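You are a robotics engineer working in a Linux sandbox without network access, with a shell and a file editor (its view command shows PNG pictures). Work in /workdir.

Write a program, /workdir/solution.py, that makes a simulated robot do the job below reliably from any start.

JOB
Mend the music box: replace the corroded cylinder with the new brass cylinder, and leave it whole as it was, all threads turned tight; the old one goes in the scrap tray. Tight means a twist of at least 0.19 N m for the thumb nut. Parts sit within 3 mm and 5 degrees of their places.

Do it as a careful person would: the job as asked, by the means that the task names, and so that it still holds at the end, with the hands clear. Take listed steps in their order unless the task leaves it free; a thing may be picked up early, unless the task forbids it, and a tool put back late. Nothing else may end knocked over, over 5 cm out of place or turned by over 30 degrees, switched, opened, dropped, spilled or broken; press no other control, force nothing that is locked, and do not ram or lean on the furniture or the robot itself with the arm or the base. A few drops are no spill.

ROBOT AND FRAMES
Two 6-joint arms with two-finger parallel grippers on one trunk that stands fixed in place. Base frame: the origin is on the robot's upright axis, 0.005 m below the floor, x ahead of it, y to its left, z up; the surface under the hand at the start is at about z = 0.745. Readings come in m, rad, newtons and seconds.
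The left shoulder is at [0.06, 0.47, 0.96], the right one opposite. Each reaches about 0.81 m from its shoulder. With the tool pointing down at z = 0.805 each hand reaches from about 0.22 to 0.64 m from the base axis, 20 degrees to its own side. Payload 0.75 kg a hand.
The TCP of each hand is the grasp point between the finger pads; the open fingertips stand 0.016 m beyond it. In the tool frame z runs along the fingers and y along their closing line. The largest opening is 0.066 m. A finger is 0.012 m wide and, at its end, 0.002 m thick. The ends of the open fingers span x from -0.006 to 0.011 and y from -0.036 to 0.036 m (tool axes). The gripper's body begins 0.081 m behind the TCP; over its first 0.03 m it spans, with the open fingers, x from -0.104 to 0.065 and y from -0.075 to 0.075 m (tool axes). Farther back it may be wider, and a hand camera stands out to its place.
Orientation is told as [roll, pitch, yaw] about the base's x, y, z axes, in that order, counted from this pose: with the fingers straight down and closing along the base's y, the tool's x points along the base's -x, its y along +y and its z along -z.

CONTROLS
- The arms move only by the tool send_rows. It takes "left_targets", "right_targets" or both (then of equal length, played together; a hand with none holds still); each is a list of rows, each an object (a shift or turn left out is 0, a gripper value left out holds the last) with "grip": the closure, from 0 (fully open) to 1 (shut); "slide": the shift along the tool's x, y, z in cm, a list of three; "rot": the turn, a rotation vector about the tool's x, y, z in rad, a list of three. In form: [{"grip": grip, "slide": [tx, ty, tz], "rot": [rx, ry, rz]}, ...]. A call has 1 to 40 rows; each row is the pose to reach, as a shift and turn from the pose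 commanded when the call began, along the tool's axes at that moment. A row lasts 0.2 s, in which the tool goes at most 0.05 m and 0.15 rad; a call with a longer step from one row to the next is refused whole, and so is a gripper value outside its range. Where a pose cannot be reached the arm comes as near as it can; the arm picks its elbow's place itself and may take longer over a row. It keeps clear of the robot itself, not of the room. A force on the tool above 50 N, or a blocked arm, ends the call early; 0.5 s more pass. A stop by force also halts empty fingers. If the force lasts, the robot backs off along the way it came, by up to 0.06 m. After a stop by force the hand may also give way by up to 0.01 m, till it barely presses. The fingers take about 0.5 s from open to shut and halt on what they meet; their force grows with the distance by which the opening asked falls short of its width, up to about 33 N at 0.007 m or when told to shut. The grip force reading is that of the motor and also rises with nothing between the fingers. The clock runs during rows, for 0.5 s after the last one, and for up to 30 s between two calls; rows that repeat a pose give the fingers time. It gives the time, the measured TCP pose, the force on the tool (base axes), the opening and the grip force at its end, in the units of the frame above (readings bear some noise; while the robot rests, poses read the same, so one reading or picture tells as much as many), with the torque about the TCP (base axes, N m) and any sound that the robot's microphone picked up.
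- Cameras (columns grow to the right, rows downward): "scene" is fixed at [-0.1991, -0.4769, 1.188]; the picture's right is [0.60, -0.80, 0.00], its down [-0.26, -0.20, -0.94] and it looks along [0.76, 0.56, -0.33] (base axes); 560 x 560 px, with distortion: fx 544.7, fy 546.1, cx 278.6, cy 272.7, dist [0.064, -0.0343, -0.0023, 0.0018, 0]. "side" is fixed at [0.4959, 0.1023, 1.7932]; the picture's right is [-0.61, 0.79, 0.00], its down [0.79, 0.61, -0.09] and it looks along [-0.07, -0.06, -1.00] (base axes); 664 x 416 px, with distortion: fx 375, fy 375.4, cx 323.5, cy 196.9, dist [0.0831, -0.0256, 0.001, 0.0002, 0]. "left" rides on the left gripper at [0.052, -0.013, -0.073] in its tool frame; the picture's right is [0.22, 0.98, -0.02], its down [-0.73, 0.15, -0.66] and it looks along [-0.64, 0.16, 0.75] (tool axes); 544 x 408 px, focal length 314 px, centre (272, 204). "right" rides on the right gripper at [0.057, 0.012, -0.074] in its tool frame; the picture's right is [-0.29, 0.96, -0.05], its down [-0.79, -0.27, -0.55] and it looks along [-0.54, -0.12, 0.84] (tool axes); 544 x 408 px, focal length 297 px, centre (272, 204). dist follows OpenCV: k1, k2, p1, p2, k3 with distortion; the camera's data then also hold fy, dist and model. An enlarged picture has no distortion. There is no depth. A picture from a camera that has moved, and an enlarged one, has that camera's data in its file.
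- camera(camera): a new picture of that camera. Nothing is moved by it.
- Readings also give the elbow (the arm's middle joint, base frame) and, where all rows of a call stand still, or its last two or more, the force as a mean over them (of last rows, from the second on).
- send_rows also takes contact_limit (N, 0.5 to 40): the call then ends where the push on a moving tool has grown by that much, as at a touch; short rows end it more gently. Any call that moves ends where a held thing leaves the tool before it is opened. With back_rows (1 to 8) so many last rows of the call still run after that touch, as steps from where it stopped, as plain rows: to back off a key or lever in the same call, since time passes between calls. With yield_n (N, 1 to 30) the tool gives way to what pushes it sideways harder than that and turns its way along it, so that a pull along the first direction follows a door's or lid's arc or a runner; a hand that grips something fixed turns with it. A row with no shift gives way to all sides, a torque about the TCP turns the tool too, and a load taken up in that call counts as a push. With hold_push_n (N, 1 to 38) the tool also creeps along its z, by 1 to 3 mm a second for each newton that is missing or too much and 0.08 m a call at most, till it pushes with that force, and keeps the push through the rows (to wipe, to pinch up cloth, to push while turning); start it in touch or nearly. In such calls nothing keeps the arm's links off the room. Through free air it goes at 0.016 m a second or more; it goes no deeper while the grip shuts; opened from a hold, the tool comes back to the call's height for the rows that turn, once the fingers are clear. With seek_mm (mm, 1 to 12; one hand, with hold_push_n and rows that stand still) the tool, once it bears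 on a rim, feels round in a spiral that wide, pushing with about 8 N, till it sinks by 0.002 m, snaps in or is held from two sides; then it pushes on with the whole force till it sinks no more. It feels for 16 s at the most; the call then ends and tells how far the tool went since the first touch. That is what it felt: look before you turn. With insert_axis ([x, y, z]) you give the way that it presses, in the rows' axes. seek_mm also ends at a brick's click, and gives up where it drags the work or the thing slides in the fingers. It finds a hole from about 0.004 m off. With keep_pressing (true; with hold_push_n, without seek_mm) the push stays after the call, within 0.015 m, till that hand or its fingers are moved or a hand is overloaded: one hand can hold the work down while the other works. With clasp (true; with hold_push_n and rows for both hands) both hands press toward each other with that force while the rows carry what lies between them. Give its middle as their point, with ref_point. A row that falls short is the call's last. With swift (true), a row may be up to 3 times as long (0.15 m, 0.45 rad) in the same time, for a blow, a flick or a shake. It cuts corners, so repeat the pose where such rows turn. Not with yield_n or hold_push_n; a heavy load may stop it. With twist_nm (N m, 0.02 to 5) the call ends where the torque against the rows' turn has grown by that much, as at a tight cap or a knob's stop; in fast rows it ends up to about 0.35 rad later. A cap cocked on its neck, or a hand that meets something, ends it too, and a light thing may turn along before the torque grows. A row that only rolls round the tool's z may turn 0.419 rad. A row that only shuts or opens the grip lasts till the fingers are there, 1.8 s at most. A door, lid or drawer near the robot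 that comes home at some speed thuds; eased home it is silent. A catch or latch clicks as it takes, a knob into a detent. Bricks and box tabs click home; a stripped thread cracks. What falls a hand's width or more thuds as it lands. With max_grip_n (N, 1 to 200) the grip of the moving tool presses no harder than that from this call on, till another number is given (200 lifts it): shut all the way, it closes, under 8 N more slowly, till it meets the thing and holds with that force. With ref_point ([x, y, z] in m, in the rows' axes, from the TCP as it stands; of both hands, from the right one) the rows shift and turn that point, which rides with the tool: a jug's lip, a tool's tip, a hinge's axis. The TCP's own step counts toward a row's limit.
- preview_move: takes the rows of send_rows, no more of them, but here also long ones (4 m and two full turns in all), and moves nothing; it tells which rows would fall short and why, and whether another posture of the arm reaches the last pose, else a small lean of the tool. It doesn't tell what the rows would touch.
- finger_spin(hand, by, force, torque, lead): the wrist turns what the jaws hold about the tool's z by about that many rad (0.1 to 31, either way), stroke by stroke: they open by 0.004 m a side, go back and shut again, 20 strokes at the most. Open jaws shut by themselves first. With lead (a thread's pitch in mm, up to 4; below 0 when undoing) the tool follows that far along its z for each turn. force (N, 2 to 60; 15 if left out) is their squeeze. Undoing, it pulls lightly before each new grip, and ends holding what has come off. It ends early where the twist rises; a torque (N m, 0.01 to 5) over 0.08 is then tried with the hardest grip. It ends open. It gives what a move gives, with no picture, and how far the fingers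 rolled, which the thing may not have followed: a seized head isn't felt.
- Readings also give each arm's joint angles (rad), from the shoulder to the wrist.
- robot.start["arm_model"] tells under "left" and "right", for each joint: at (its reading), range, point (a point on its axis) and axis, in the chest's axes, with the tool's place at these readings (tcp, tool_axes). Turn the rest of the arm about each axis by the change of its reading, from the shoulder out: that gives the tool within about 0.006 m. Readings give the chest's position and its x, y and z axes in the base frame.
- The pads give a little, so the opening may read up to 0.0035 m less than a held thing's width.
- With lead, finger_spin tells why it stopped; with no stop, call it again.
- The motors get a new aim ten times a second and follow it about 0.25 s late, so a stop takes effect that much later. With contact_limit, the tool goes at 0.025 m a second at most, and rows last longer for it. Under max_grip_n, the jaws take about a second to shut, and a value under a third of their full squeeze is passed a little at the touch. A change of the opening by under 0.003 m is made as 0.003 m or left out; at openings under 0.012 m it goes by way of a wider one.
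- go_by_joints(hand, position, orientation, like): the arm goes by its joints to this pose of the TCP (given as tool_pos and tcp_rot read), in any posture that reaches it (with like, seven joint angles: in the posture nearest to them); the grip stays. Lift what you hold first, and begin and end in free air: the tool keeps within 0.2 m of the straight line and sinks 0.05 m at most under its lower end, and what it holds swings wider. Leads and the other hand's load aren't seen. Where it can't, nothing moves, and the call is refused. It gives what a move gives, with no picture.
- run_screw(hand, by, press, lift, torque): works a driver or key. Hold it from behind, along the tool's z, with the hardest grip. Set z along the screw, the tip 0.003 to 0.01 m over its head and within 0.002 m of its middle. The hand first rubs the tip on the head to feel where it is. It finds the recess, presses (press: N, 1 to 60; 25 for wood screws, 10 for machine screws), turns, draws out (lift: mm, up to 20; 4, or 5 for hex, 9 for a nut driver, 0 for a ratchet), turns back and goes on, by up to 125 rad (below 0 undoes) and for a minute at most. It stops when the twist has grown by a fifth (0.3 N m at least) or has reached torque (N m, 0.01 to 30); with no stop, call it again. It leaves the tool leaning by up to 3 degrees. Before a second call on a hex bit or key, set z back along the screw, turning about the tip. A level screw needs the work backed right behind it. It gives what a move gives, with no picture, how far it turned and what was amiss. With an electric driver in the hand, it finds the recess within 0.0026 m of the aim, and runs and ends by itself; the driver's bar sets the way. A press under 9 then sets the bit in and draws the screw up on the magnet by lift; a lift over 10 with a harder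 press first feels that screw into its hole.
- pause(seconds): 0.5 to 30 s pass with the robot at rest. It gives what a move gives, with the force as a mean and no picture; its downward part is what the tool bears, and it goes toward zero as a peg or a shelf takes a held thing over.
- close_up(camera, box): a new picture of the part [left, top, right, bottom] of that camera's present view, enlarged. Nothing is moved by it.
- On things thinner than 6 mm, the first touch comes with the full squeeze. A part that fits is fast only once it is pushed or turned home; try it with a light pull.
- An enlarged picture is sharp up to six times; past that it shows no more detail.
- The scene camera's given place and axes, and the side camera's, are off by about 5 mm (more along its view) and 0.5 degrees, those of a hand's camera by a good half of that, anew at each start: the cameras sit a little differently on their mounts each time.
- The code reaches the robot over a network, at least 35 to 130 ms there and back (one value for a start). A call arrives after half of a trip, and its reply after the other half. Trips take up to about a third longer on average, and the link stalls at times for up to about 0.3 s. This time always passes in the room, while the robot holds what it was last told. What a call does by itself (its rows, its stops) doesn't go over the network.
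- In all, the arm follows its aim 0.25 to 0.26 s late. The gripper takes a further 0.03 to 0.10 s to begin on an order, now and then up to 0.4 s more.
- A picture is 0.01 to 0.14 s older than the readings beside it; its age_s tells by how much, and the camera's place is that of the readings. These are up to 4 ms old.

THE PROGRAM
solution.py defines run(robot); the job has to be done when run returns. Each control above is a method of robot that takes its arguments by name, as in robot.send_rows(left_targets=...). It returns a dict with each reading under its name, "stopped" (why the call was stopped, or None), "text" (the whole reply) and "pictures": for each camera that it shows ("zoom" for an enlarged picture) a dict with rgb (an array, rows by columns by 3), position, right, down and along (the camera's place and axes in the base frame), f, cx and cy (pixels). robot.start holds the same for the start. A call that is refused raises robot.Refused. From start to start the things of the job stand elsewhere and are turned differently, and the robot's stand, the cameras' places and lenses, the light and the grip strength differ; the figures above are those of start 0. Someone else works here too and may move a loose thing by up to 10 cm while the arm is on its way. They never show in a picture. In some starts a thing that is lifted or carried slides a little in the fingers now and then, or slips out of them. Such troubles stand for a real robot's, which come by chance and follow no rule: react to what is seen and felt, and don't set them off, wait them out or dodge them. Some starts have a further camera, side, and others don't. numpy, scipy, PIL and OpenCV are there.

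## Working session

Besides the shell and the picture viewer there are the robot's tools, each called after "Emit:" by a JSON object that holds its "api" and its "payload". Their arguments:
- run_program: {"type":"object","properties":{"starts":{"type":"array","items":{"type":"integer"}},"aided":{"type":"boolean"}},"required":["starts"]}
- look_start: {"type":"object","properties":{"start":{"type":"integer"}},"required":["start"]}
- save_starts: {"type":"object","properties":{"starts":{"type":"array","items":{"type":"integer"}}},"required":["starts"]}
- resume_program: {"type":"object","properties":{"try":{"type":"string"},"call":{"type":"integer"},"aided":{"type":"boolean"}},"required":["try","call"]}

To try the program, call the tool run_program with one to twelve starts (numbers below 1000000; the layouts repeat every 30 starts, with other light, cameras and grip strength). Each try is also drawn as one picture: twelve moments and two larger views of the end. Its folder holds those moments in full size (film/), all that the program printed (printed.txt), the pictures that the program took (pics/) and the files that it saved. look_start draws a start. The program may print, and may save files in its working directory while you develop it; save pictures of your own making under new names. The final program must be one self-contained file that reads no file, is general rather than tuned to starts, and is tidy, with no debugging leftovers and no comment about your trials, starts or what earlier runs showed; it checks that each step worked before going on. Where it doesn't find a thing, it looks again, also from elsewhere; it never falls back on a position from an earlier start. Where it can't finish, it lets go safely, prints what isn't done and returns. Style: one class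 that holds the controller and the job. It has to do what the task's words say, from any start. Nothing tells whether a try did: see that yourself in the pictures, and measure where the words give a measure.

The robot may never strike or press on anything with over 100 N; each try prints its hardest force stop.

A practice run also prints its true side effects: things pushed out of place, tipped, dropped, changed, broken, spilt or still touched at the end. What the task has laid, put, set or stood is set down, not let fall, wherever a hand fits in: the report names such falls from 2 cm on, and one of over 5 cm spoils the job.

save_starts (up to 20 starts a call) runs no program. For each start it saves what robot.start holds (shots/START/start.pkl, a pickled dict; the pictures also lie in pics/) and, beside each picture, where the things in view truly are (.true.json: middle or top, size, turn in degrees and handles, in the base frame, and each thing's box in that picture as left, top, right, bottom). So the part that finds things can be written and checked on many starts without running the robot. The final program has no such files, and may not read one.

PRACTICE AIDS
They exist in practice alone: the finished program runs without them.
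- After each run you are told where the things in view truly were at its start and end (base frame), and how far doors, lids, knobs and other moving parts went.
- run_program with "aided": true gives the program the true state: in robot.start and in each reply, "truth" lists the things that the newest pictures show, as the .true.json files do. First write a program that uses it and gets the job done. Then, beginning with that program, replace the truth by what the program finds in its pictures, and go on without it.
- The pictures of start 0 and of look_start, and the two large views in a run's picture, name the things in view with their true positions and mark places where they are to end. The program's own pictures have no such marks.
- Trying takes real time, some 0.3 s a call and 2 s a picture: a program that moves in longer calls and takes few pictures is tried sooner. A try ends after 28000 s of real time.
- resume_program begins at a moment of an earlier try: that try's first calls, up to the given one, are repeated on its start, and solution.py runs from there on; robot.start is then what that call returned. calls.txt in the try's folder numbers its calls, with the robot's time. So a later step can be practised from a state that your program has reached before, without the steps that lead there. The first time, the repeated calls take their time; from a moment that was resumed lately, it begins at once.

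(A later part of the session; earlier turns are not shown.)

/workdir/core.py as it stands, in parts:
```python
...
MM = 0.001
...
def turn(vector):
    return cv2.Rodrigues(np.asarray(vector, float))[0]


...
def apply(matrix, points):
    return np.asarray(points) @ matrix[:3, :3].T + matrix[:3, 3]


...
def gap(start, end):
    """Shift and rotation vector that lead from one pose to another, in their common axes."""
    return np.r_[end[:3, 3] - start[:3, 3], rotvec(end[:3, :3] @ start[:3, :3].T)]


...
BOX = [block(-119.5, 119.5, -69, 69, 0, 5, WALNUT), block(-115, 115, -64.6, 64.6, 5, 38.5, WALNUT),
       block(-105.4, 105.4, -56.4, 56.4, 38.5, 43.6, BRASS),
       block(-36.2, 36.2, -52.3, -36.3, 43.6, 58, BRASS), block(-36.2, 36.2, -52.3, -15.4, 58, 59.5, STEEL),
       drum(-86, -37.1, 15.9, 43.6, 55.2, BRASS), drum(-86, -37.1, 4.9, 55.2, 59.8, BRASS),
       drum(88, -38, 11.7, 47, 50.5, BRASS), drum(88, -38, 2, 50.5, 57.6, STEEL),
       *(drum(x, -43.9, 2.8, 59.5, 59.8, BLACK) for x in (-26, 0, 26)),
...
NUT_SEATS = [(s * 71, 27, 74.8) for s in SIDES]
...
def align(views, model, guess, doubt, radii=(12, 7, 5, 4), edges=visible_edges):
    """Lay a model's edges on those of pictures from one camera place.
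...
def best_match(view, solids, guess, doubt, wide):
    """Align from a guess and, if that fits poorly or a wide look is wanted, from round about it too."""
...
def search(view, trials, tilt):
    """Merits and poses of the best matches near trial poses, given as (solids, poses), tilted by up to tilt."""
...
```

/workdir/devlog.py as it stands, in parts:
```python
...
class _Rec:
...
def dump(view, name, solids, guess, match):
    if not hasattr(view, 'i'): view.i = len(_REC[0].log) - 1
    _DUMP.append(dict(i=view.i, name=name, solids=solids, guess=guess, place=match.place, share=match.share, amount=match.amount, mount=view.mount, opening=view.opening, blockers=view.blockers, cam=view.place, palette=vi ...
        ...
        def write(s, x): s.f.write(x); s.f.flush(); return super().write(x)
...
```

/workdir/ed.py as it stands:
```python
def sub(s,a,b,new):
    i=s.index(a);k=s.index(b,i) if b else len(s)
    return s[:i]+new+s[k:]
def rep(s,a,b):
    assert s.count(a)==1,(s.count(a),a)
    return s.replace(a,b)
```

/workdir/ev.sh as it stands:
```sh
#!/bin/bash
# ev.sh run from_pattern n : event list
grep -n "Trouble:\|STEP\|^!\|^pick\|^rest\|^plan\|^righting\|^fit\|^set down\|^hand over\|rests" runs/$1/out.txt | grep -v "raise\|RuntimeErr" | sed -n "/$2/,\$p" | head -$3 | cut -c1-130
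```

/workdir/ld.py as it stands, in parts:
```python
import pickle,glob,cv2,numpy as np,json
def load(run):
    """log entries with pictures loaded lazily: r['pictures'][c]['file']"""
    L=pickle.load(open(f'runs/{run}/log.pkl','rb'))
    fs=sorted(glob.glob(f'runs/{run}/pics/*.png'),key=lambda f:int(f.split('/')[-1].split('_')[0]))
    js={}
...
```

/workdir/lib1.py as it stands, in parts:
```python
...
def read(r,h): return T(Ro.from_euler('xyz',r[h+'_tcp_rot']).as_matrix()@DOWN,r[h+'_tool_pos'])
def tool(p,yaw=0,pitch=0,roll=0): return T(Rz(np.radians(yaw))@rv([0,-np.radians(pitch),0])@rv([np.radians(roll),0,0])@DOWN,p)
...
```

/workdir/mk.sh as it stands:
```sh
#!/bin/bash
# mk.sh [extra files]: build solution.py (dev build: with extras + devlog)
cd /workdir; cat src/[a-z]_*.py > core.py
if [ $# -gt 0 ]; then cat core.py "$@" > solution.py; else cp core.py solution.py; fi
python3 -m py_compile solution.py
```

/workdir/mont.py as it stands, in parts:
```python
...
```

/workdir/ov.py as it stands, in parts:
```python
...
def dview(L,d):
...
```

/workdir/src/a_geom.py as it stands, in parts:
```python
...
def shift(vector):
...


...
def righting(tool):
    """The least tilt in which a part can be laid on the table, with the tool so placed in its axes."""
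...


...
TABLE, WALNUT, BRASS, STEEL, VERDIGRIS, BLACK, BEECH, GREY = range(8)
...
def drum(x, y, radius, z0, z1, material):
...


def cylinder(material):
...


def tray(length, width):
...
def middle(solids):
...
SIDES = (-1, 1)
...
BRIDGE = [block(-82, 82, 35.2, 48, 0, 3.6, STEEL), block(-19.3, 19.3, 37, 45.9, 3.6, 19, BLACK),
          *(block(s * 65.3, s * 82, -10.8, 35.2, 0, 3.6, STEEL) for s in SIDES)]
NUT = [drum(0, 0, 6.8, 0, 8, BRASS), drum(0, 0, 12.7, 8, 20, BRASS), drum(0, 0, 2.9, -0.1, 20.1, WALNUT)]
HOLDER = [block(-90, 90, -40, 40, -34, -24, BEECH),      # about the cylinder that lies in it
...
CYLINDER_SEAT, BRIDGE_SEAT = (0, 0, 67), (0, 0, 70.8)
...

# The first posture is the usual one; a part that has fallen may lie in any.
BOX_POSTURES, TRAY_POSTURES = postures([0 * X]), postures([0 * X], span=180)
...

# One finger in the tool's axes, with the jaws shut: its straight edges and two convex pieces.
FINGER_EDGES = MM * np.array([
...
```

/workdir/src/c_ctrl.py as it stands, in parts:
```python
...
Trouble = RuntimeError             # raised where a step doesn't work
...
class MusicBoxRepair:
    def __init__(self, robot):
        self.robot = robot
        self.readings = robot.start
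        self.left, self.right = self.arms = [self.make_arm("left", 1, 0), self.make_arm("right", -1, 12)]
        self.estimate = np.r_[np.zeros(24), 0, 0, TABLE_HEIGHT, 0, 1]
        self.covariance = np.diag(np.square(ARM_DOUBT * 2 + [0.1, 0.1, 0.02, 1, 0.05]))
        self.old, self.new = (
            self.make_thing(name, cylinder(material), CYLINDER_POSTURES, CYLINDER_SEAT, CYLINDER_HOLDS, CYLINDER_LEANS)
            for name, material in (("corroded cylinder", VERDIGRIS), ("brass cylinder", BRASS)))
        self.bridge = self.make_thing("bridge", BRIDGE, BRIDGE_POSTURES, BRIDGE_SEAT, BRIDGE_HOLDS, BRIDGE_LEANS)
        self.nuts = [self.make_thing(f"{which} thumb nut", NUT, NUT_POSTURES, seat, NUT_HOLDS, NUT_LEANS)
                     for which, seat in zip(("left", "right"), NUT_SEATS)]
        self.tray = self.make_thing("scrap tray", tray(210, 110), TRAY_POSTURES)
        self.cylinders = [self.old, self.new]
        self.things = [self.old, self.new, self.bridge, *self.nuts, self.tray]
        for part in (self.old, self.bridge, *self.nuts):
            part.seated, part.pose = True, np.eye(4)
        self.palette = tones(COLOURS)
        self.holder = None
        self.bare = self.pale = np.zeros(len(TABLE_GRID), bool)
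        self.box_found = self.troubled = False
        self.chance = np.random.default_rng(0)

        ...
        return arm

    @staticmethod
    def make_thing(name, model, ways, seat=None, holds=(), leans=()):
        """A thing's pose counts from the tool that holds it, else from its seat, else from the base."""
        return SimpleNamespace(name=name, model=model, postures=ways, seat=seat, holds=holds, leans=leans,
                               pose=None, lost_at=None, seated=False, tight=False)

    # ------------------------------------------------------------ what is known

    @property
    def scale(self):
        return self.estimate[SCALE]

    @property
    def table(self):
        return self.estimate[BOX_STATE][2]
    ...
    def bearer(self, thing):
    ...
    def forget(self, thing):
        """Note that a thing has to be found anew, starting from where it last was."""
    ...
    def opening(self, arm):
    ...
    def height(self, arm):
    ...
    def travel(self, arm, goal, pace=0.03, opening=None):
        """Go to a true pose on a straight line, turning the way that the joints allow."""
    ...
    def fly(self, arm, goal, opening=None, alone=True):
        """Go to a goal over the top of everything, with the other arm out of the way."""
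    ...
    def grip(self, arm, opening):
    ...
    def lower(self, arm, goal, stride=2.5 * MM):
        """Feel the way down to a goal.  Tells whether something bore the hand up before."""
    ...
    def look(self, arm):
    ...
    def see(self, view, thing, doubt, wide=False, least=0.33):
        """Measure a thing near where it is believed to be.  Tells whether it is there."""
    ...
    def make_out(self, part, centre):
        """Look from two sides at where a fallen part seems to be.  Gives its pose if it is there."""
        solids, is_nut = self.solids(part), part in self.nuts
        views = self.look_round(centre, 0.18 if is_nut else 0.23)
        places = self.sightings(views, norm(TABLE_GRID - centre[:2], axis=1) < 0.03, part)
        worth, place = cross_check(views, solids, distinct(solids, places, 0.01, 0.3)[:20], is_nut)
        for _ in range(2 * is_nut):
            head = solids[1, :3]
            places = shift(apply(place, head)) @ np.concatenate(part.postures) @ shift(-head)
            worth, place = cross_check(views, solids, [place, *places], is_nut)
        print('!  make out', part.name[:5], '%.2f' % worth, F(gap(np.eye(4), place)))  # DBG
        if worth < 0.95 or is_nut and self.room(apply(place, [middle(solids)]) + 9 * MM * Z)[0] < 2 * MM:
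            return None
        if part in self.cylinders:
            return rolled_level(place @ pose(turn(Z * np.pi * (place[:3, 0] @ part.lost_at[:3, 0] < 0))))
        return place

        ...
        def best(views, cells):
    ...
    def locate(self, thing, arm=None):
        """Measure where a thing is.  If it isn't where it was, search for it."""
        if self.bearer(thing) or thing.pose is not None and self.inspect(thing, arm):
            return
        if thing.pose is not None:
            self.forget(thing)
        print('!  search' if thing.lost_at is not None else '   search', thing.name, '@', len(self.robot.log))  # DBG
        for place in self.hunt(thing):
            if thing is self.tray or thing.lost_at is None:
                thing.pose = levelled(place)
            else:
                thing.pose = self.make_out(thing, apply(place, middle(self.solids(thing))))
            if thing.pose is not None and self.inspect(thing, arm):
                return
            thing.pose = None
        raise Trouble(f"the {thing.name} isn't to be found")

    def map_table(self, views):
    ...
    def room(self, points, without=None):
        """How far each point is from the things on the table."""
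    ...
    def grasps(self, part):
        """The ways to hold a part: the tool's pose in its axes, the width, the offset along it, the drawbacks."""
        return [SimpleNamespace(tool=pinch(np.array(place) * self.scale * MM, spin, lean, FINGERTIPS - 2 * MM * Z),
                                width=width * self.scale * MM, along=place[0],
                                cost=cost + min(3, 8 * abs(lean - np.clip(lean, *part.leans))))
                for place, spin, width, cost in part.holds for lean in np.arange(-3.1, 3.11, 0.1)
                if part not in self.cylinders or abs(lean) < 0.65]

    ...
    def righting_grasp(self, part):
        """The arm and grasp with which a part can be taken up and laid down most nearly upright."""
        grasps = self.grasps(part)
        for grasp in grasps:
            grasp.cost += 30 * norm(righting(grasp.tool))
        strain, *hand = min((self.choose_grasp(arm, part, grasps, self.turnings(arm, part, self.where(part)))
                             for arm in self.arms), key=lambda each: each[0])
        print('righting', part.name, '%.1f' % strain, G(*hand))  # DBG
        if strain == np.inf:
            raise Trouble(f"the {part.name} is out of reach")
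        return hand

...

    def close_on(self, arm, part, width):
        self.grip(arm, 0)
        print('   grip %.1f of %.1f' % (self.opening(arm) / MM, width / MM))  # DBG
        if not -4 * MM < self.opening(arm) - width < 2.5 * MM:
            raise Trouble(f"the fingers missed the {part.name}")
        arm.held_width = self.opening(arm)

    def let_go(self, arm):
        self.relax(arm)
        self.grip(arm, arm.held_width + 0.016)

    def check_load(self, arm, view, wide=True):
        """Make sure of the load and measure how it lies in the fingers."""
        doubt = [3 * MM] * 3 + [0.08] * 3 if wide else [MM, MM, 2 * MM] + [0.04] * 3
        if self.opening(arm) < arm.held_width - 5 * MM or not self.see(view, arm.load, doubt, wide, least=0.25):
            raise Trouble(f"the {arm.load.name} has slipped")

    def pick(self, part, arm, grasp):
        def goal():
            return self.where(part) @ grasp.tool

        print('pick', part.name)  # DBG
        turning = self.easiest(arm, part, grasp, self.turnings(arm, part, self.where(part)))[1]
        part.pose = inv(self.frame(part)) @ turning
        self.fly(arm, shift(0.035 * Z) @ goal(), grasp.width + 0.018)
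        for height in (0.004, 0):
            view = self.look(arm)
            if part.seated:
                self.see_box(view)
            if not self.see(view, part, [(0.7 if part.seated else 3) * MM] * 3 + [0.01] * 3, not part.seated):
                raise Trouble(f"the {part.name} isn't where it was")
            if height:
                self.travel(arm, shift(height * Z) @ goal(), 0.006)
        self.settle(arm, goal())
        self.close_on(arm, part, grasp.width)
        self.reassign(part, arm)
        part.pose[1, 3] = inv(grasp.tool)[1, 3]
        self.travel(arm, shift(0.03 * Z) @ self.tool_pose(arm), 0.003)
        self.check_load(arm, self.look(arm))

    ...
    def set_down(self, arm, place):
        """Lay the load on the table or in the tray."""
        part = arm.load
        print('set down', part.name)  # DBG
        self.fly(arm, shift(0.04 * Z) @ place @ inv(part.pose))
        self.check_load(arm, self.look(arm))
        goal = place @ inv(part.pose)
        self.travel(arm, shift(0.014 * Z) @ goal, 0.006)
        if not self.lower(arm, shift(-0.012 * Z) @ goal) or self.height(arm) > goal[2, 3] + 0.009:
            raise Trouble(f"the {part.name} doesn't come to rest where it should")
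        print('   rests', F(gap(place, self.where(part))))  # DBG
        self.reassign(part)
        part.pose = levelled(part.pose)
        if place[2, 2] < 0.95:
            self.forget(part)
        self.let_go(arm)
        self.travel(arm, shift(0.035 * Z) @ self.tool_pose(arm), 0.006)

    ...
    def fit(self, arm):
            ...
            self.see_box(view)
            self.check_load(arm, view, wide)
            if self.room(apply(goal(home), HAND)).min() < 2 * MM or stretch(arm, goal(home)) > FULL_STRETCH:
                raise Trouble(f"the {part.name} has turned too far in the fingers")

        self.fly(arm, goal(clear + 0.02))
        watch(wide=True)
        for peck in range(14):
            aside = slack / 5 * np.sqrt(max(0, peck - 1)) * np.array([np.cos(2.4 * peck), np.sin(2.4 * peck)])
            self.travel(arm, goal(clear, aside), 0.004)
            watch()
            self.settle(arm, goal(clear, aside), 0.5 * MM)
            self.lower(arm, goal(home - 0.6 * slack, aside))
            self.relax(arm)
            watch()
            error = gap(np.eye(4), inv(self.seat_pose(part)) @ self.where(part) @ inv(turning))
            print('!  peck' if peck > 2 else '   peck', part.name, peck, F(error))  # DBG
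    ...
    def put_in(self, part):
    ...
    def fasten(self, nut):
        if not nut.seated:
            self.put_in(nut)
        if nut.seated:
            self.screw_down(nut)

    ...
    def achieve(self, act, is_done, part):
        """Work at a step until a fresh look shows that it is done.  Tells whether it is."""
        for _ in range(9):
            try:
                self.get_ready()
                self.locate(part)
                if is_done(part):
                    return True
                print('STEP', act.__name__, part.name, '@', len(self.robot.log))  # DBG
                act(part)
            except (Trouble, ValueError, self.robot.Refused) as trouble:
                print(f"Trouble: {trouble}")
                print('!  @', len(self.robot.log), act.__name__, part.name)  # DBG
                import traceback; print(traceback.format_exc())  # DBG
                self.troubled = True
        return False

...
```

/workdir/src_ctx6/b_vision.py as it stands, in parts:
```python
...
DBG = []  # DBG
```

```bash
cd /workdir && cat > tt.sh <<'E'
#!/bin/bash
# tt.sh run name : changes of a thing's true pose, by call
python3 - "$@" <<'P'
import sys,pickle,numpy as np
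L=pickle.load(open(f'runs/{sys.argv[1]}/log.pkl','rb'));a,b=(int(x) for x in sys.argv[3:5]);seen=[]
for i,(n,kw,r,t) in enumerate(L):
    if a<=i<=b and n=='camera':
        for t in r.get('truth') or []:
            if t['name'].startswith(sys.argv[2]):
                k=np.r_[np.array(t['centre'])*1e3,t['tilt']/2]
                if all(np.abs(k-s).max()>2.5 for s in seen[-3:]): seen.append(k);print(f"@{i}({k[0]:.0f},{k[1]:.0f},{k[2]:.0f} y{t['yaw']:.0f} t{t['tilt']:.0f})",end=' ')
print()
P
E
chmod +x tt.sh; ./tt.sh 020_start135 thumb 290 900; ./ev.sh 020_start135 "rest left" 40 | grep -v "pick\|set down\|rests" | cut -c1-110
```

```text
@299(476,-308,758 y-52 t0) @299(376,-199,837 y138 t0) @352(376,-199,840 y-46 t0) @402(375,-199,843 y-11 t0) @412(476,-308,758 y-52 t0) @483(374,-202,870 y27 t0) @487(510,-230,799 y15 t1) @504(570,-283,758 y15 t0) @508(476,-308,758 y-52 t0) @569(383,-468,759 y-73 t51) @816(382,-468,789 y-72 t51) @816(570,-283,758 y15 t0) @826(516,-416,761 y35 t90) @879(513,-417,788 y35 t90) @884(504,-246,801 y-155 t16) @884(570,-283,758 y15 t0) @900(508,-248,758 y-154 t0) 
162:rest left thumb nut [470.0 -315.0 743.7|0.0 0.0 20.6]
179:STEP take_off right thumb nut @ 304
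278:righting right thumb nut 0.4 right a0 w26 spin 0 lean 0.2
290:rest right thumb nut [510.0 -235.0 748.1|0.0 0.0 27.1]
306:!  search right thumb nut @ 505
313:!  make out right 2.39 [568.7 -286.5 747.2|0.5 -1.2 0.0]
319:STEP take_off bridge @ 530
326:righting bridge 0.0 right a0 w9 spin 0 lean 0.0
338:rest bridge [530.0 -425.0 747.5|0.0 0.0 5.5]
340:Trouble: INJECTED slip
341:!  @ 562 take_off bridge
371:!  search bridge @ 567
378:!  make out bridg 5.22 [427.2 -186.9 757.2|-8.6 11.0 -90.6]
383:STEP take_off bridge @ 590
390:righting bridge 1.0 right a0 w9 spin 0 lean -0.1
400:rest bridge [530.0 -425.0 747.5|0.0 0.0 5.2]
421:STEP scrap corroded cylinder @ 656
422:plan corroded cylinder ["9.8 ['left a-19 w31 spin 0 lean 0.4']"]
453:STEP put_in brass cylinder @ 698
454:plan brass cylinder ["1.1 ['right a0 w31 spin -180 lean 0.0']"]
464:fit brass cylinder
492:STEP put_in bridge @ 738
493:plan bridge ["0.2 ['right a0 w9 spin 0 lean 0.0']"]
503:fit bridge
535:!  search left thumb nut @ 785
```

```bash
cd /workdir && export OMP_NUM_THREADS=1 OPENBLAS_NUM_THREADS=1 && cat > p1.py <<'E'
import glob,re,pickle,sys
from core import *
np.set_printoptions(precision=1,suppress=True,linewidth=200)
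rows=[]
for d in sorted(glob.glob(sys.argv[1])):
    try: txt=open(d+'/out.txt').read();D=[x for x in pickle.load(open(d+'/dump.pkl','rb')) if x['i']>=0]
    except Exception: continue
    sees=[x for x in D if x['name']!='box'];k=-1;cur=[]
    for l in txt.split('\n'):
        if l.startswith('   see '): k+=1
        m=re.search(r'peck (\w+) thumb nut (\d+) \[(\S+) (\S+) (\S+)\|',l)
        if m:
            n=sees[k];b=[x for x in D if x['i']==n['i'] and x['name']=='box'][0]
            e=np.array([float(x) for x in m.groups()[2:]]);cam=inv(b['place']);tool=cam@inv(b['mount'])
            sc=b['solids'][0,3]/.1195;seat=np.array(NUT_SEATS[m[1]=='right'])*sc*MM
            v=(seat-cam[:3,3])*[1,1,0];v/=norm(v);u=np.cross(Z,v)
            raw=((cam@n['place'])[:3,3]-seat)*1e3
            if e[2]<8.5: rows.append((np.arccos(-tool[2,2]),int(m[2]),e@v,e@u,e[2],raw@v,raw@u,raw[2]))
rows=np.array(sorted(rows))
for a,b in((0,.25),(.25,.35),(.35,.45),(.45,1)):
    r=rows[(rows[:,0]>=a)&(rows[:,0]<b)]
    print('lean',a,b,'pecks',r[:,1].astype(int),'\n  mean',r[:,2:].mean(0),'sd',r[:,2:].std(0))
print(rows[rows[:,1]>0])
E
python3 p1.py 'runs/0[12][680]_*'
```

```text
lean 0 0.25 pecks [3 2 1 0 0 0 0 3 1 0 0 0 0 0 0 0 0 0 0 0 0 0 0 0 0 0 0 0 0 0 3 0 0 0 3 0 1 0 0 0 0 1 0 0 0 0 0] 
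  mean [ 0.4 -0.   5.2  0.3 -0.   5.2] sd [0.6 0.6 0.9 0.5 0.5 1. ]
lean 0.25 0.35 pecks [1 1 1 0 0 0 0 0] 
  mean [0.4 0.  4.7 0.4 0.1 4.7] sd [0.6 0.5 0.6 0.8 0.5 0.7]
lean 0.35 0.45 pecks [5 0] 
  mean [-0.8 -1.   5.8 -0.6 -0.8  5.9] sd [0.1 0.3 1.2 0.  0.4 1.1]
lean 0.45 1 pecks [1 0 1] 
  mean [ 0.6 -0.3  5.   0.7 -0.3  5.1] sd [0.3 0.4 0.5 0.5 0.4 0.5]
[[ 0.2  3.   0.1 -0.3  3.8  0.1 -0.3  3.9]
 [ 0.2  2.  -1.1  0.2  3.2 -0.9  0.4  2.9]
 [ 0.2  1.   0.2  0.6  6.1  0.1  0.6  6.3]
 [ 0.2  3.  -0.3  0.9  4.  -0.2  0.9  3.8]
 [ 0.2  1.  -0.   0.6  5.   0.1  0.5  5. ]
 [ 0.2  3.   1.4 -1.2  5.6  1.2 -1.2  5.9]
 [ 0.2  3.  -0.1 -0.7  6.7 -0.  -0.7  6.8]
 [ 0.2  1.   0.6 -0.7  6.4  0.4 -0.8  6.9]
 [ 0.2  1.   1.  -0.3  5.9  0.8 -0.3  6.1]
 [ 0.3  1.   0.5  0.9  3.5  0.5  0.8  3.4]
 [ 0.3  1.   0.7  0.2  4.2  0.8  0.2  4.2]
 [ 0.3  1.  -0.5 -1.   4.9 -0.7 -0.9  5.2]
 [ 0.4  5.  -0.7 -1.3  6.9 -0.6 -1.2  7. ]
 [ 0.5  1.   0.6  0.2  5.4  0.5  0.1  5.5]
 [ 0.6  1.   1.1 -0.1  4.3  1.4 -0.1  4.3]]
```

```bash
cd /workdir && f=runs/020_start124/out.txt; n=$(grep -n "BOX LOST" $f | head -1 | cut -d: -f1); sed -n "$((n-8)),$((n))p" $f | cut -c1-170; grep -c "BOX LOST" runs/020*/out.txt | grep -v ":0"; grep -h JUMP runs/020*/out.txt | cut -c1-150; ./ev.sh 020_start124 "@ 1087" 12; export OMP_NUM_THREADS=1; python3 ov.py 020_start124 v/a.png 1 600 1086
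```

```text
   learn right q 0.39 n 82 [-0.5 -0.7 -0.7|0.5 -0.5 -1.2] chi 2.3 [ 0.5669 -0.1625  0.738  -1.9806  0.9678] 
   see left thumb nut q 0.56 n 33 [-0.0 -0.0 0.0|0.0 -0.0 -0.0]
   settle 1 [0.7 1.1 0.9|0.1 -0.1 -0.6] -> [-0.5 0.0 -0.4|-0.2 0.2 -0.2]
      lower [-1.5 -0.2 -12.9|-0.2 0.5 -0.2] held 0.0 [-1.4 -0.6  2. ]
      lower [-2.0 -0.5 -12.5|-0.3 0.8 -0.2] held 2.1 [7.9 5.4 6.1]
      lower [-1.7 -0.4 -12.5|-0.2 0.6 0.4] held 4.6 [4.4 2.9 4. ]
      lower [-1.7 -0.4 -12.5|-0.2 0.6 0.3] held 7.1 [-0.9  0.4  8.3]
   T music(571,-176,784 y-112 t0) brass(571,-175,806 y-112 t0) beari(589,-182,819 y-113 t0) thumb(626,-119,838 y-103 t0) thumb(481,-141,750 y72 t0) corro(512,175,759 y-12
   BOX LOST q 0.35 n 69
runs/020_start124/out.txt:1
778:!  @ 1087 fasten left thumb nut
824:STEP fasten left thumb nut @ 1132
825:rest left thumb nut [430.0 -65.0 737.8|0.0 0.0 47.3]
826:set down left thumb nut
838:   rests [2.7 2.1 0.8|0.8 -0.8 -0.2]
841:STEP fasten left thumb nut @ 1155
842:plan left thumb nut ["8.1 ['right a0 w24 spin 0 lean 0.5']"]
843:pick left thumb nut
852:fit left thumb nut
1184:!  tight 0.36
1191:STEP fasten right thumb nut @ 1585
1192:plan right thumb nut ["1.6 ['right a0 w24 spin 0 lean 0.2']"]
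```

View /workdir/v/a.png

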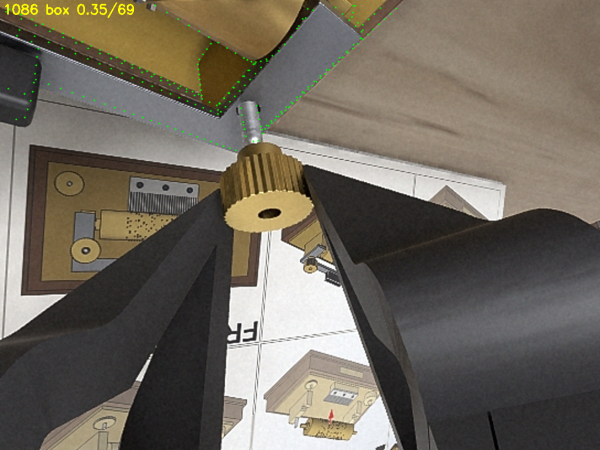

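```bash
cd /workdir && export OMP_NUM_THREADS=1 OPENBLAS_NUM_THREADS=1 && cat > p2.py <<'E'
import glob,re,pickle,sys
from core import *
np.set_printoptions(precision=1,suppress=True,linewidth=200)
for d in sorted(glob.glob(sys.argv[1])):
    try: txt=open(d+'/out.txt').read();L=pickle.load(open(d+'/log.pkl','rb'))
    except Exception: continue
    m=re.findall(r'is_in bridge True (\[.*\])',txt)
    if not m: continue
    out=[]
    for side in('left','right'):
        i=int(re.search(f'STEP fasten {side} thumb nut @ (\\d+)',txt)[1]);T={}
        for n,kw,r,t in L[:i]: T.update({t['name']:t for t in r.get('truth') or []})
        b,g=T['music box'],T['bearing bridge'];k=b['size'][0]/.24
        e=(np.array(g['centre'])-b['centre'])@turn(Z*np.radians(b['yaw']))*1e3-[0,18.6*k,0]
        out.append(f"{e[:2]} {g['yaw']-b['yaw']:.1f} n{len(re.findall(f'peck {side} thumb',txt))}")
    print(d[-3:],m[-1],*out,sep='  ')
print(b['centre'],b['yaw'])
E
python3 p2.py 'runs/0[12][80]_*'
```

```text
101  [1.0 0.7 -0.3|0.3 0.0 0.2]  [1.3 0.7] 0.0 n1  [0.  0.2] 0.0 n1
103  [0.3 0.5 -0.0|-0.0 0.0 0.0]  [ 1.  -0.4] 0.0 n1  [1.  0.6] 0.0 n2
104  [0.1 0.3 -0.3|0.5 0.2 -0.1]  [-1.3  0.5] 0.0 n6  [-0.3  0.4] 0.0 n2
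105  [0.7 0.1 -0.2|0.8 0.2 0.1]  [-0.3  0.6] 0.0 n1  [-0.3  0.6] 0.0 n4
106  [0.5 0.8 -0.3|0.2 0.2 0.0]  [ 0.3 -0.2] 0.0 n1  [ 1.3 -0.4] 0.0 n1
107  [0.7 0.5 -0.6|0.2 0.2 0.2]  [-1.1  0.7] 0.0 n1  [-1.8  0.7] 0.0 n1
108  [0.4 0.5 -0.2|0.6 -0.4 -0.3]  [0.7 1. ] 0.0 n1  [0.1 1.3] -1.0 n2
120  [1.3 1.0 -0.3|-0.3 0.2 0.2]  [1.1 0.1] 0.0 n1  [0.8 0.3] 0.0 n1
t94  [0.5 0.4 -0.2|0.2 0.1 -0.0]  [0.1 0.3] -1.0 n2  [0.1 0.3] 0.0 n1
t95  [0.3 0.8 0.4|-1.0 -0.5 0.3]  [-0.1 -0.4] 0.0 n1  [ 0.4 -0.9] 0.0 n1
t97  [-0.4 0.3 0.1|0.0 0.1 -0.4]  [-0.9 -0.4] 0.0 n1  [-0.2 -0.1] -1.0 n1
122  [0.4 -0.5 -0.2|0.5 -0.1 0.3]  [-0.5 -1.1] 0.0 n1  [-0.4 -0.1] 1.0 n1
123  [-0.1 1.0 0.0|0.1 -0.2 0.0]  [-0.7  1.7] 0.0 n1  [-1.5  0.6] 0.0 n1
124  [-0.3 1.2 -0.3|0.0 0.1 -0.1]  [-1.2  0.9] -1.0 n10  [-0.2  0.3] 0.0 n1
128  [0.5 -0.5 0.2|0.2 0.0 -0.0]  [ 0.3 -0.5] 0.0 n4  [ 1.  -1.3] 0.0 n1
129  [0.5 0.4 -0.2|0.5 0.1 0.0]  [-0.7  0.6] 0.0 n2  [-1.3  0.6] 0.0 n1
130  [-0.5 -0.0 -0.1|0.2 0.5 0.1]  [-0.   0.3] 0.0 n1  [0.3 0.3] 0.0 n1
131  [1.2 0.9 -0.2|0.2 0.3 0.2]  [1.3 0.7] 0.0 n1  [ 0.9 -0.2] 0.0 n1
132  [0.0 0.0 0.4|-1.2 0.2 -0.1]  [ 0.6 -0.9] 0.0 n3  [0.4 0.1] 0.0 n2
135  [-0.6 0.8 -0.0|0.5 0.3 -0.0]  [0.  0.6] 0.0 n4  [0.  0.6] 0.0 n2
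139  [0.2 0.8 -0.5|0.7 0.2 0.0]  [0.7 0.1] 0.0 n1  [0.2 0.6] 0.0 n1
[0.396, 0.136, 0.793] -59.0
```

```bash
cd /workdir && export OMP_NUM_THREADS=1 OPENBLAS_NUM_THREADS=1 && cat > p3.py <<'E'
from ov import *
np.set_printoptions(precision=1,suppress=True,linewidth=200)
run=sys.argv[1];a,b=int(sys.argv[2]),int(sys.argv[3]);off=np.array(eval(sys.argv[4]))*MM
L=load(run);D=[d for d in pickle.load(open(f'runs/{run}/dump.pkl','rb')) if a<=d['i']<=b and d['name']=='box']
for d in D[::2]:
    v=dview(L,d);S=d['solids'].copy();n=len(BOX)+3;S[n:n+4,:3]+=off;k=S[0,3]/.1195;tip=np.array([-71,27,89.8])*k*MM
    m=best_match(v,S,d['guess'],[0.015]*3+[0.05,0.05,0.08],True)
    m2=align([v],S,d['guess'],[0.005]*3+[0.01,0.01,0.03])
    print(d['i'],'%.2f n%d'%(d['share'],d['amount']),np.degrees(gap(np.eye(4),inv(d['guess'])@d['place'])[3:]),'| %.2f'%m.share,(apply(inv(d['place'])@m.place,tip)-tip)*1e3,'| %.2f'%m2.share,(apply(inv(d['place'])@m2.place,tip)-tip)*1e3)
E
python3 p3.py 020_start124 900 1087 "[-.3,1.2,0]"
```

```text
920 0.55 n106 [ 0.1 -0.8 -1.1] | 0.57 [ 0.4 -1.4  0.1] | 0.56 [ 0.4 -1.2 -0.1]
934 0.41 n86 [ 0.2 -0.9 -0.9] | 0.53 [-0.7  0.3 -0.2] | 0.52 [-0.7  0.4 -0.3]
955 0.39 n83 [ 0.5 -0.6 -0.3] | 0.53 [ 0.4 -0.6  1.2] | 0.50 [ 0.4 -0.5  1. ]
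975 0.50 n111 [-0.9 -1.1 -0.3] | 0.57 [-0.4 -0.8 -0.3] | 0.56 [-0.3 -0.7 -0.4]
992 0.47 n111 [-0.9  0.1  0.8] | 0.57 [-1.  -0.4 -1. ] | 0.56 [-0.9 -0.3 -1.1]
1008 0.50 n116 [-0.6 -0.5  0.8] | 0.57 [-0.9  0.2 -0.9] | 0.54 [-0.9  0.4 -1.1]
1021 0.47 n112 [-1.3  0.4 -0. ] | 0.57 [-1.1 -0.7 -1.1] | 0.52 [-0.9 -1.  -0.8]
1038 0.43 n97 [-1.5 -0.2  0.9] | 0.54 [-1.1 -1.  -0.9] | 0.52 [-1.1 -0.9 -1. ]
1059 0.48 n115 [-0.6 -0.2  0.2] | 0.56 [ 0.2 -1.3  0.5] | 0.56 [ 0.2 -1.2  0.5]
1077 0.45 n106 [-1.   0.3  0.8] | 0.57 [-1.  -0.6 -1.1] | 0.55 [-0.9 -0.4 -1.1]
1086 0.35 n69 [ 0.5 -0.4 -0.5] | 0.50 [-0.5  0.1  0. ] | 0.51 [ 0.3 -0.4  0.7]
```

```bash
cd /workdir && ls -la src && grep -n "def box_solids" -A5 src/c_ctrl.py && grep -n "_HOLDS" src/*.py | cut -c1-120 && cat ed.py
```

```text
total 104
drwxr-xr-x  2 agent agent  4096 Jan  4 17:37 .
drwxr-xr-x 12 agent agent  4096 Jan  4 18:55 ..
-rw-r--r--  1 agent agent 11483 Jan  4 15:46 a_geom.py
-rw-r--r--  1 agent agent 20794 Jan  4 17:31 b_vision.py
-rw-r--r--  1 agent agent 57977 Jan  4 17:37 c_ctrl.py
142:    def box_solids(self, without=None):
143-        return np.concatenate([sized(BOX, self.scale)] + [
144-            sized(part.model, self.scale, part.seat + Z * part.pose[2, 3] / self.scale / MM)
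145-            for part in self.things if part.seated and part is not without])
146-
147-    def surroundings(self, without=None):
src/a_geom.py:242:NUT_HOLDS = [((0, 0, 14), 0, 25.4, 0), ((0, 0, 11), 0, 25.4, 1.5)]
src/a_geom.py:243:BRIDGE_HOLDS = [(place, (quarter + half) * np.pi / 2, width, cost) for half in (0, 2)
src/a_geom.py:246:CYLINDER_HOLDS = [((along, 0, -2), spin, 30, 1 + abs(along) / 20) for along in (0, -19, 19) for spin i
src/c_ctrl.py:51:            self.make_thing(name, cylinder(material), CYLINDER_POSTURES, CYLINDER_SEAT, CYLINDER_HOLDS,
src/c_ctrl.py:53:        self.bridge = self.make_thing("bridge", BRIDGE, BRIDGE_POSTURES, BRIDGE_SEAT, BRIDGE_HOLDS, BRI
src/c_ctrl.py:54:        self.nuts = [self.make_thing(f"{which} thumb nut", NUT, NUT_POSTURES, seat, NUT_HOLDS, NUT_LEAN
src/c_ctrl.py:921:        self.close_on(plan.arm, plan.nut, NUT_HOLDS[0][2] * self.scale * MM)
def sub(s,a,b,new):
    i=s.index(a);k=s.index(b,i) if b else len(s)
    return s[:i]+new+s[k:]
def rep(s,a,b):
    assert s.count(a)==1,(s.count(a),a)
    return s.replace(a,b)
```

```bash
cd /workdir && export OMP_NUM_THREADS=1 OPENBLAS_NUM_THREADS=1 && cp -r src src_ctx8a && python3 - <<'E'
from ed import *
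s=open('src/a_geom.py').read()
s=sub(s,"# The first posture is the usual one","# One finger in the tool's axes",'''# postures: how a thing usually lies, then how else it may after a fall.
# holds:    where the fingers take it, the way the tool faces, the width held, the most lean, the drawback.
# leans:    the tool's leans at which its camera sees the held part and its seat best.
# play:     the ways in which it can shift in its seat.
NUT_KIND = dict(
    postures=postures([0 * Y, np.pi * Y], 360) + postures([0.95 * Y, 1.57 * Y, 2.3 * Y], 30),
    holds=[((0, 0, 14), 0, NUT_WIDTH, np.pi, 0), ((0, 0, 11), 0, NUT_WIDTH, np.pi, 1.5)],
    leans=(0.2, 0.7), play=Z)
BRIDGE_KIND = dict(
    postures=postures([0 * X, 2.83 * X, -1.7 * X, 0.8 * X, -0.8 * X, 0.3 * Y, -0.3 * Y]),
    holds=[hold for spin in (0, np.pi) for hold in (
        ((0, 41.5, 11), spin, 8.9, 0.85, 0), ((0, 41.5, 11), spin + np.pi / 2, 38.6, 1.45, 1),
        *(((s * 73.6, 24, 1.8), spin + np.pi / 2, 16.7, np.pi, 25) for s in SIDES))],
    leans=(-0.5, 0), play=X + Y)
CYLINDER_KIND = dict(
    postures=postures([0 * Y, 0.25 * Y, -0.25 * Y], span=180),
    holds=[((along, 0, -2), spin, 30, 0.65, 1 + abs(along) / 20) for along in (0, -19, 19) for spin in (0, np.pi)],
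    leans=(-0.3, 0.6), play=X)
TRAY_KIND = dict(postures=postures([0 * X], span=180))
BOX_POSTURES = postures([0 * X])

''')
s=rep(s,"NUT = [drum(0, 0, 6.8, 0, 8, BRASS), drum(0, 0, 12.7, 8, 20, BRASS),","NUT_WIDTH = 25.4\nNUT = [drum(0, 0, 6.8, 0, 8, BRASS), drum(0, 0, NUT_WIDTH / 2, 8, 20, BRASS),")
open('src/a_geom.py','w').write(s)

s=open('src/c_ctrl.py').read()
s=sub(s,"        self.old, self.new = (\n","        self.cylinders = [",'''        self.old = self.make_thing("corroded cylinder", cylinder(VERDIGRIS), CYLINDER_KIND, CYLINDER_SEAT)
        self.new = self.make_thing("brass cylinder", cylinder(BRASS), CYLINDER_KIND, CYLINDER_SEAT)
        self.bridge = self.make_thing("bridge", BRIDGE, BRIDGE_KIND, BRIDGE_SEAT)
        self.nuts = [self.make_thing(f"{which} thumb nut", NUT, NUT_KIND, seat)
                     for which, seat in zip(("left", "right"), NUT_SEATS)]
        self.tray = self.make_thing("scrap tray", tray(210, 110), TRAY_KIND)
''')
s=sub(s,"    def make_thing(","    # ------------------------------------------------------------ what is known",'''    def make_thing(name, model, kind, seat=None):
        """A thing's pose counts from the tool that holds it, else from its seat, else from the base."""
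        return SimpleNamespace(name=name, model=model, seat=seat, **kind,
                               pose=None, seated=False, tight=False, lost_at=None, vain_hunts=0)

''')
s=rep(s,"part.seat + Z * part.pose[2, 3] / self.scale / MM","part.seat + part.play * part.pose[:3, 3] / self.scale / MM")
s=rep(s,"NUT_HOLDS[0][2]","NUT_WIDTH")
s=rep(s,'''                for place, spin, width, cost in part.holds for lean in np.arange(-3.1, 3.11, 0.1)
                if part not in self.cylinders or abs(lean) < 0.65]''','''                for place, spin, width, most_lean, cost in part.holds
                for lean in np.arange(-3.1, 3.11, 0.1) if abs(lean) < most_lean]''')
s=rep(s,'''        """The arm and grasp with which a part can be taken up and laid down most nearly upright."""
''','''        """The arm and grasp with which a part can be taken up and laid down most nearly upright.

        The bridge falls back from the tips of its arms, so it has to go round the other way.
        """
''')
s=rep(s,'''            grasp.cost += 30 * norm(righting(grasp.tool))
''','''            tilt = righting(grasp.tool)
            grasp.cost += 30 * (norm(tilt) if tilt[0] < 1.3 else 2 * np.pi - tilt[0])
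''')
s=rep(s,'''        if worth < 0.95 or is_nut and self.room(apply(place, [middle(solids)]) + 9 * MM * Z)[0] < 2 * MM:
            return None
''','''        buried = is_nut and self.room(apply(place, [middle(solids)]) + 9 * MM * Z)[0] < 2 * MM
        if buried or worth < max(0.6, 0.95 - 0.12 * part.vain_hunts):
            return None
''')
s=rep(s,'''            thing.pose = None
        raise Trouble(f"the {thing.name} isn't to be found")''','''            thing.pose = None
        thing.vain_hunts += 1
        raise Trouble(f"the {thing.name} isn't to be found")''')
s=sub(s,"    def close_on(","    def let_go(",'''    def close_on(self, arm, part, width):
        self.grip(arm, 0)
        print('   grip %.1f of %.1f' % (self.opening(arm) / MM, width / MM))  # DBG
        arm.held_width = width
        if not -4 * MM < self.opening(arm) - width < 2.5 * MM:
            if not (part.seated or self.bearer(part)):
                self.forget(part)
            raise Trouble(f"the fingers missed the {part.name}")
        arm.held_width, part.vain_hunts = self.opening(arm), 0

''')
s=sub(s,"    def check_load(","    def pick(",'''    def see_load(self, arm, view, wide, least):
        """Measure how the load lies in the fingers.  Tells whether that could be done."""
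        if self.opening(arm) < arm.held_width - 5 * MM:
            raise Trouble(f"the {arm.load.name} has slipped out of the fingers")
        doubt = [3 * MM] * 3 + [0.08] * 3 if wide else [MM, MM, 2 * MM] + [0.04] * 3
        return self.see(view, arm.load, doubt, wide, least)

    def check_load(self, arm, view, wide=True):
        if not self.see_load(arm, view, wide, least=0.25):
            raise Trouble(f"the {arm.load.name} has slid far in the fingers")

''')
s=sub(s,'''        """Lay the load on the table or in the tray."""''',"        print('   rests'",'''        """Lay the load on the table or in the tray; by feel alone if it isn't clear how it is held."""
        part = arm.load
        print('set down', part.name)  # DBG
        self.fly(arm, shift(0.07 * Z) @ place @ inv(part.pose))
        seen = self.see_load(arm, self.look(arm), wide=True, least=0.4)
        if not seen: print('!  blind')  # DBG
        goal = place @ inv(part.pose)
        if seen:
            self.travel(arm, shift(0.014 * Z) @ goal, 0.007)
        if not self.lower(arm, shift(-0.012 * Z) @ goal) or seen and self.height(arm) > goal[2, 3] + 0.009:
            raise Trouble(f"the {part.name} doesn't come to rest where it should")
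''')
s=rep(s,"        if place[2, 2] < 0.95:\n            self.forget(part)","        if place[2, 2] < 0.95 or not seen:\n            self.forget(part)")
s=rep(s,"aside = slack / 5 *","aside = slack / 7 *")
s=rep(s,"        if not nut.seated:\n            self.put_in(nut)","        if not nut.seated:\n            self.locate(self.bridge)\n            self.put_in(nut)")
s=rep(s,"for _ in range(9):\n            try:","for _ in range(12):\n            try:")
open('src/c_ctrl.py','w').write(s)
E
cat > e14.py <<'E'

def run(robot):
    """resume test: parts already off; LOOSE = names -> rough place"""
    j=MusicBoxRepair(robot);j.troubled=True
    for t in j.things:
        if t.name in LOOSE: t.seated=False;t.pose=None;t.lost_at=shift([*LOOSE[t.name],.75])
    for act,done,part in STEPS(j): print('! done',j.achieve(act,done,part))
E
cat > e14a.py <<'E'

LOOSE={'left thumb nut':(.59,.39),'right thumb nut':(.53,-.27),'bridge':(.46,.08)}
STEPS=lambda j:[(j.take_off,j.is_off,j.bridge),(j.put_in,j.is_in,j.bridge)]
E
./mk.sh devlog.py && python3 mock.py Trouble,Not 4 11 && ./mk.sh e14.py e14a.py devlog.py; sed -n 780,788p runs/020_start126/calls.txt
```

```text
4 17s 
11 16s 
780 1585.8 s camera
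781 1588.9 s send_rows
782 1593.6 s send_rows
783 1595.4 s send_rows
784 1596.4 s send_rows
785 1597.5 s send_rows
786 1598.3 s send_rows
787 1599.1 s go_by_joints
788 1600.1 s send_rows
```

```bash
cd /workdir && export OMP_NUM_THREADS=1 && cat > mkres.py <<'E'
"""mkres.py run: writes res.py, which completes robot.start on a resumed try (append after devlog.py)"""
import sys,pickle,numpy as np
s=pickle.load(open(f'runs/{sys.argv[1]}/log.pkl','rb'))[0][2]
def pl(x): return {k:pl(v) for k,v in x.items()} if isinstance(x,dict) else np.array(x).tolist()
d={k:pl(s[k]) for k in('arm_model','chest axes','chest position')}
open('res.py','w').write(f'''
_run2 = run
def run(robot):
    start = {{**{d!r}, **robot.start}}
    start['pictures'] = {{c: robot.camera(camera=c)['pictures'][c] for c in ('left', 'right')}}
    robot.start = start
    _run2(robot)
''')
E
python3 mkres.py 020_start126 && ./mk.sh e14.py e14a.py devlog.py res.py; sed -n 788,792p runs/020_start126/calls.txt
```

```text
788 1600.1 s send_rows
789 1602.8 s send_rows
790 1604.6 s go_by_joints
791 1609.1 s send_rows
792 1610.3 s send_rows
```

Emit:
{"api": "resume_program", "payload": {"try": "020_start126", "call": 789, "aided": true}}

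```text
start 126: the program ran to its end; ended at 2891 s after 565 calls; force stops 0; side effects: none; picture: runs/021_start126/film.png
truly, at the start (base frame, m): music box middle [0.428, 0.026, 0.781], turned -74.0 degrees; brass cylinder middle [0.436, -0.226, 0.771], turned -105.0 degrees; bearing bridge middle [0.445, 0.03, 0.815], turned -74.0 degrees; thumb nut middle [0.434, 0.096, 0.819], turned -1.0 degrees; thumb nut middle [0.471, -0.031, 0.819], turned 41.0 degrees; corroded cylinder middle [0.428, 0.026, 0.802], turned -74.0 degrees; scrap top [0.438, 0.311, 0.743], turned -112.0 degrees; scrap tray middle [0.438, 0.311, 0.753], turned -112.0 degrees; cylinder holder middle [0.436, -0.226, 0.758], turned -105.0 degrees; music box leaflet middle [0.734, 0.129, 0.872], turned -94.0 degrees
truly, at the end (base frame, m): music box middle [0.427, 0.009, 0.781], turned -81.0 degrees; brass cylinder middle [0.436, -0.226, 0.771], turned -105.0 degrees; bearing bridge middle [0.445, 0.011, 0.815], turned -81.0 degrees; thumb nut middle [0.594, 0.394, 0.749], turned 129.0 degrees; thumb nut middle [0.536, -0.275, 0.749], turned 127.0 degrees; corroded cylinder middle [0.427, 0.008, 0.802], turned -81.0 degrees; scrap top [0.439, 0.314, 0.743], turned -113.0 degrees; cylinder holder middle [0.436, -0.226, 0.758], turned -105.0 degrees; scrap tray middle [0.439, 0.314, 0.753], turned -113.0 degrees; music box leaflet middle [0.734, 0.129, 0.872], turned -94.0 degrees; lantern crank middle [0.61, -0.615, 0.759], turned to -0.0 degrees (shut 0.0, open 360.0)
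truly, parts that move: lantern crank turns from 0 (shut) to 360 (open) degrees: -0 at the start, -0 to -0 on the way, -0 at the end; lantern switch turns from 0 (shut) to 24 (open) degrees: -0 at the start, -0 to -0 on the way, -0 at the end
!  search bridge @ 87
!  make out bridg 5.98 [464.9 89.5 744.6|82.7 144.2 28.1]
!  search left thumb nut @ 110
!  make out left  2.57 [592.9 396.0 737.4|0.8 -1.1 0.0]
!  search right thumb nut @ 131
!  make out right 2.64 [539.0 -273.2 738.5|1.7 -1.1 6.8]
Trouble: the fingers missed the bridge
!  @ 226 take_off bridge
!  search bridge @ 232
!  make out bridg 5.00 [470.0 94.9 744.8|84.5 141.8 28.0]
Trouble: the bridge doesn't come to rest where it should
!  @ 305 take_off bridge
Trouble: the bridge doesn't come to rest where it should
!  @ 326 take_off bridge
Trouble: the bridge doesn't come to rest where it should
!  @ 347 take_off bridge
!  blind
!  search bridge @ 394
!  make out bridg 6.08 [315.7 471.1 746.7|156.8 42.9 8.0]
!  search bridge @ 469
!  make out bridg 6.04 [250.5 189.1 741.1|1.0 -0.9 -77.2]
! done True
! done True
real 1203 s, cpu 432 s, rss 366 MB
```

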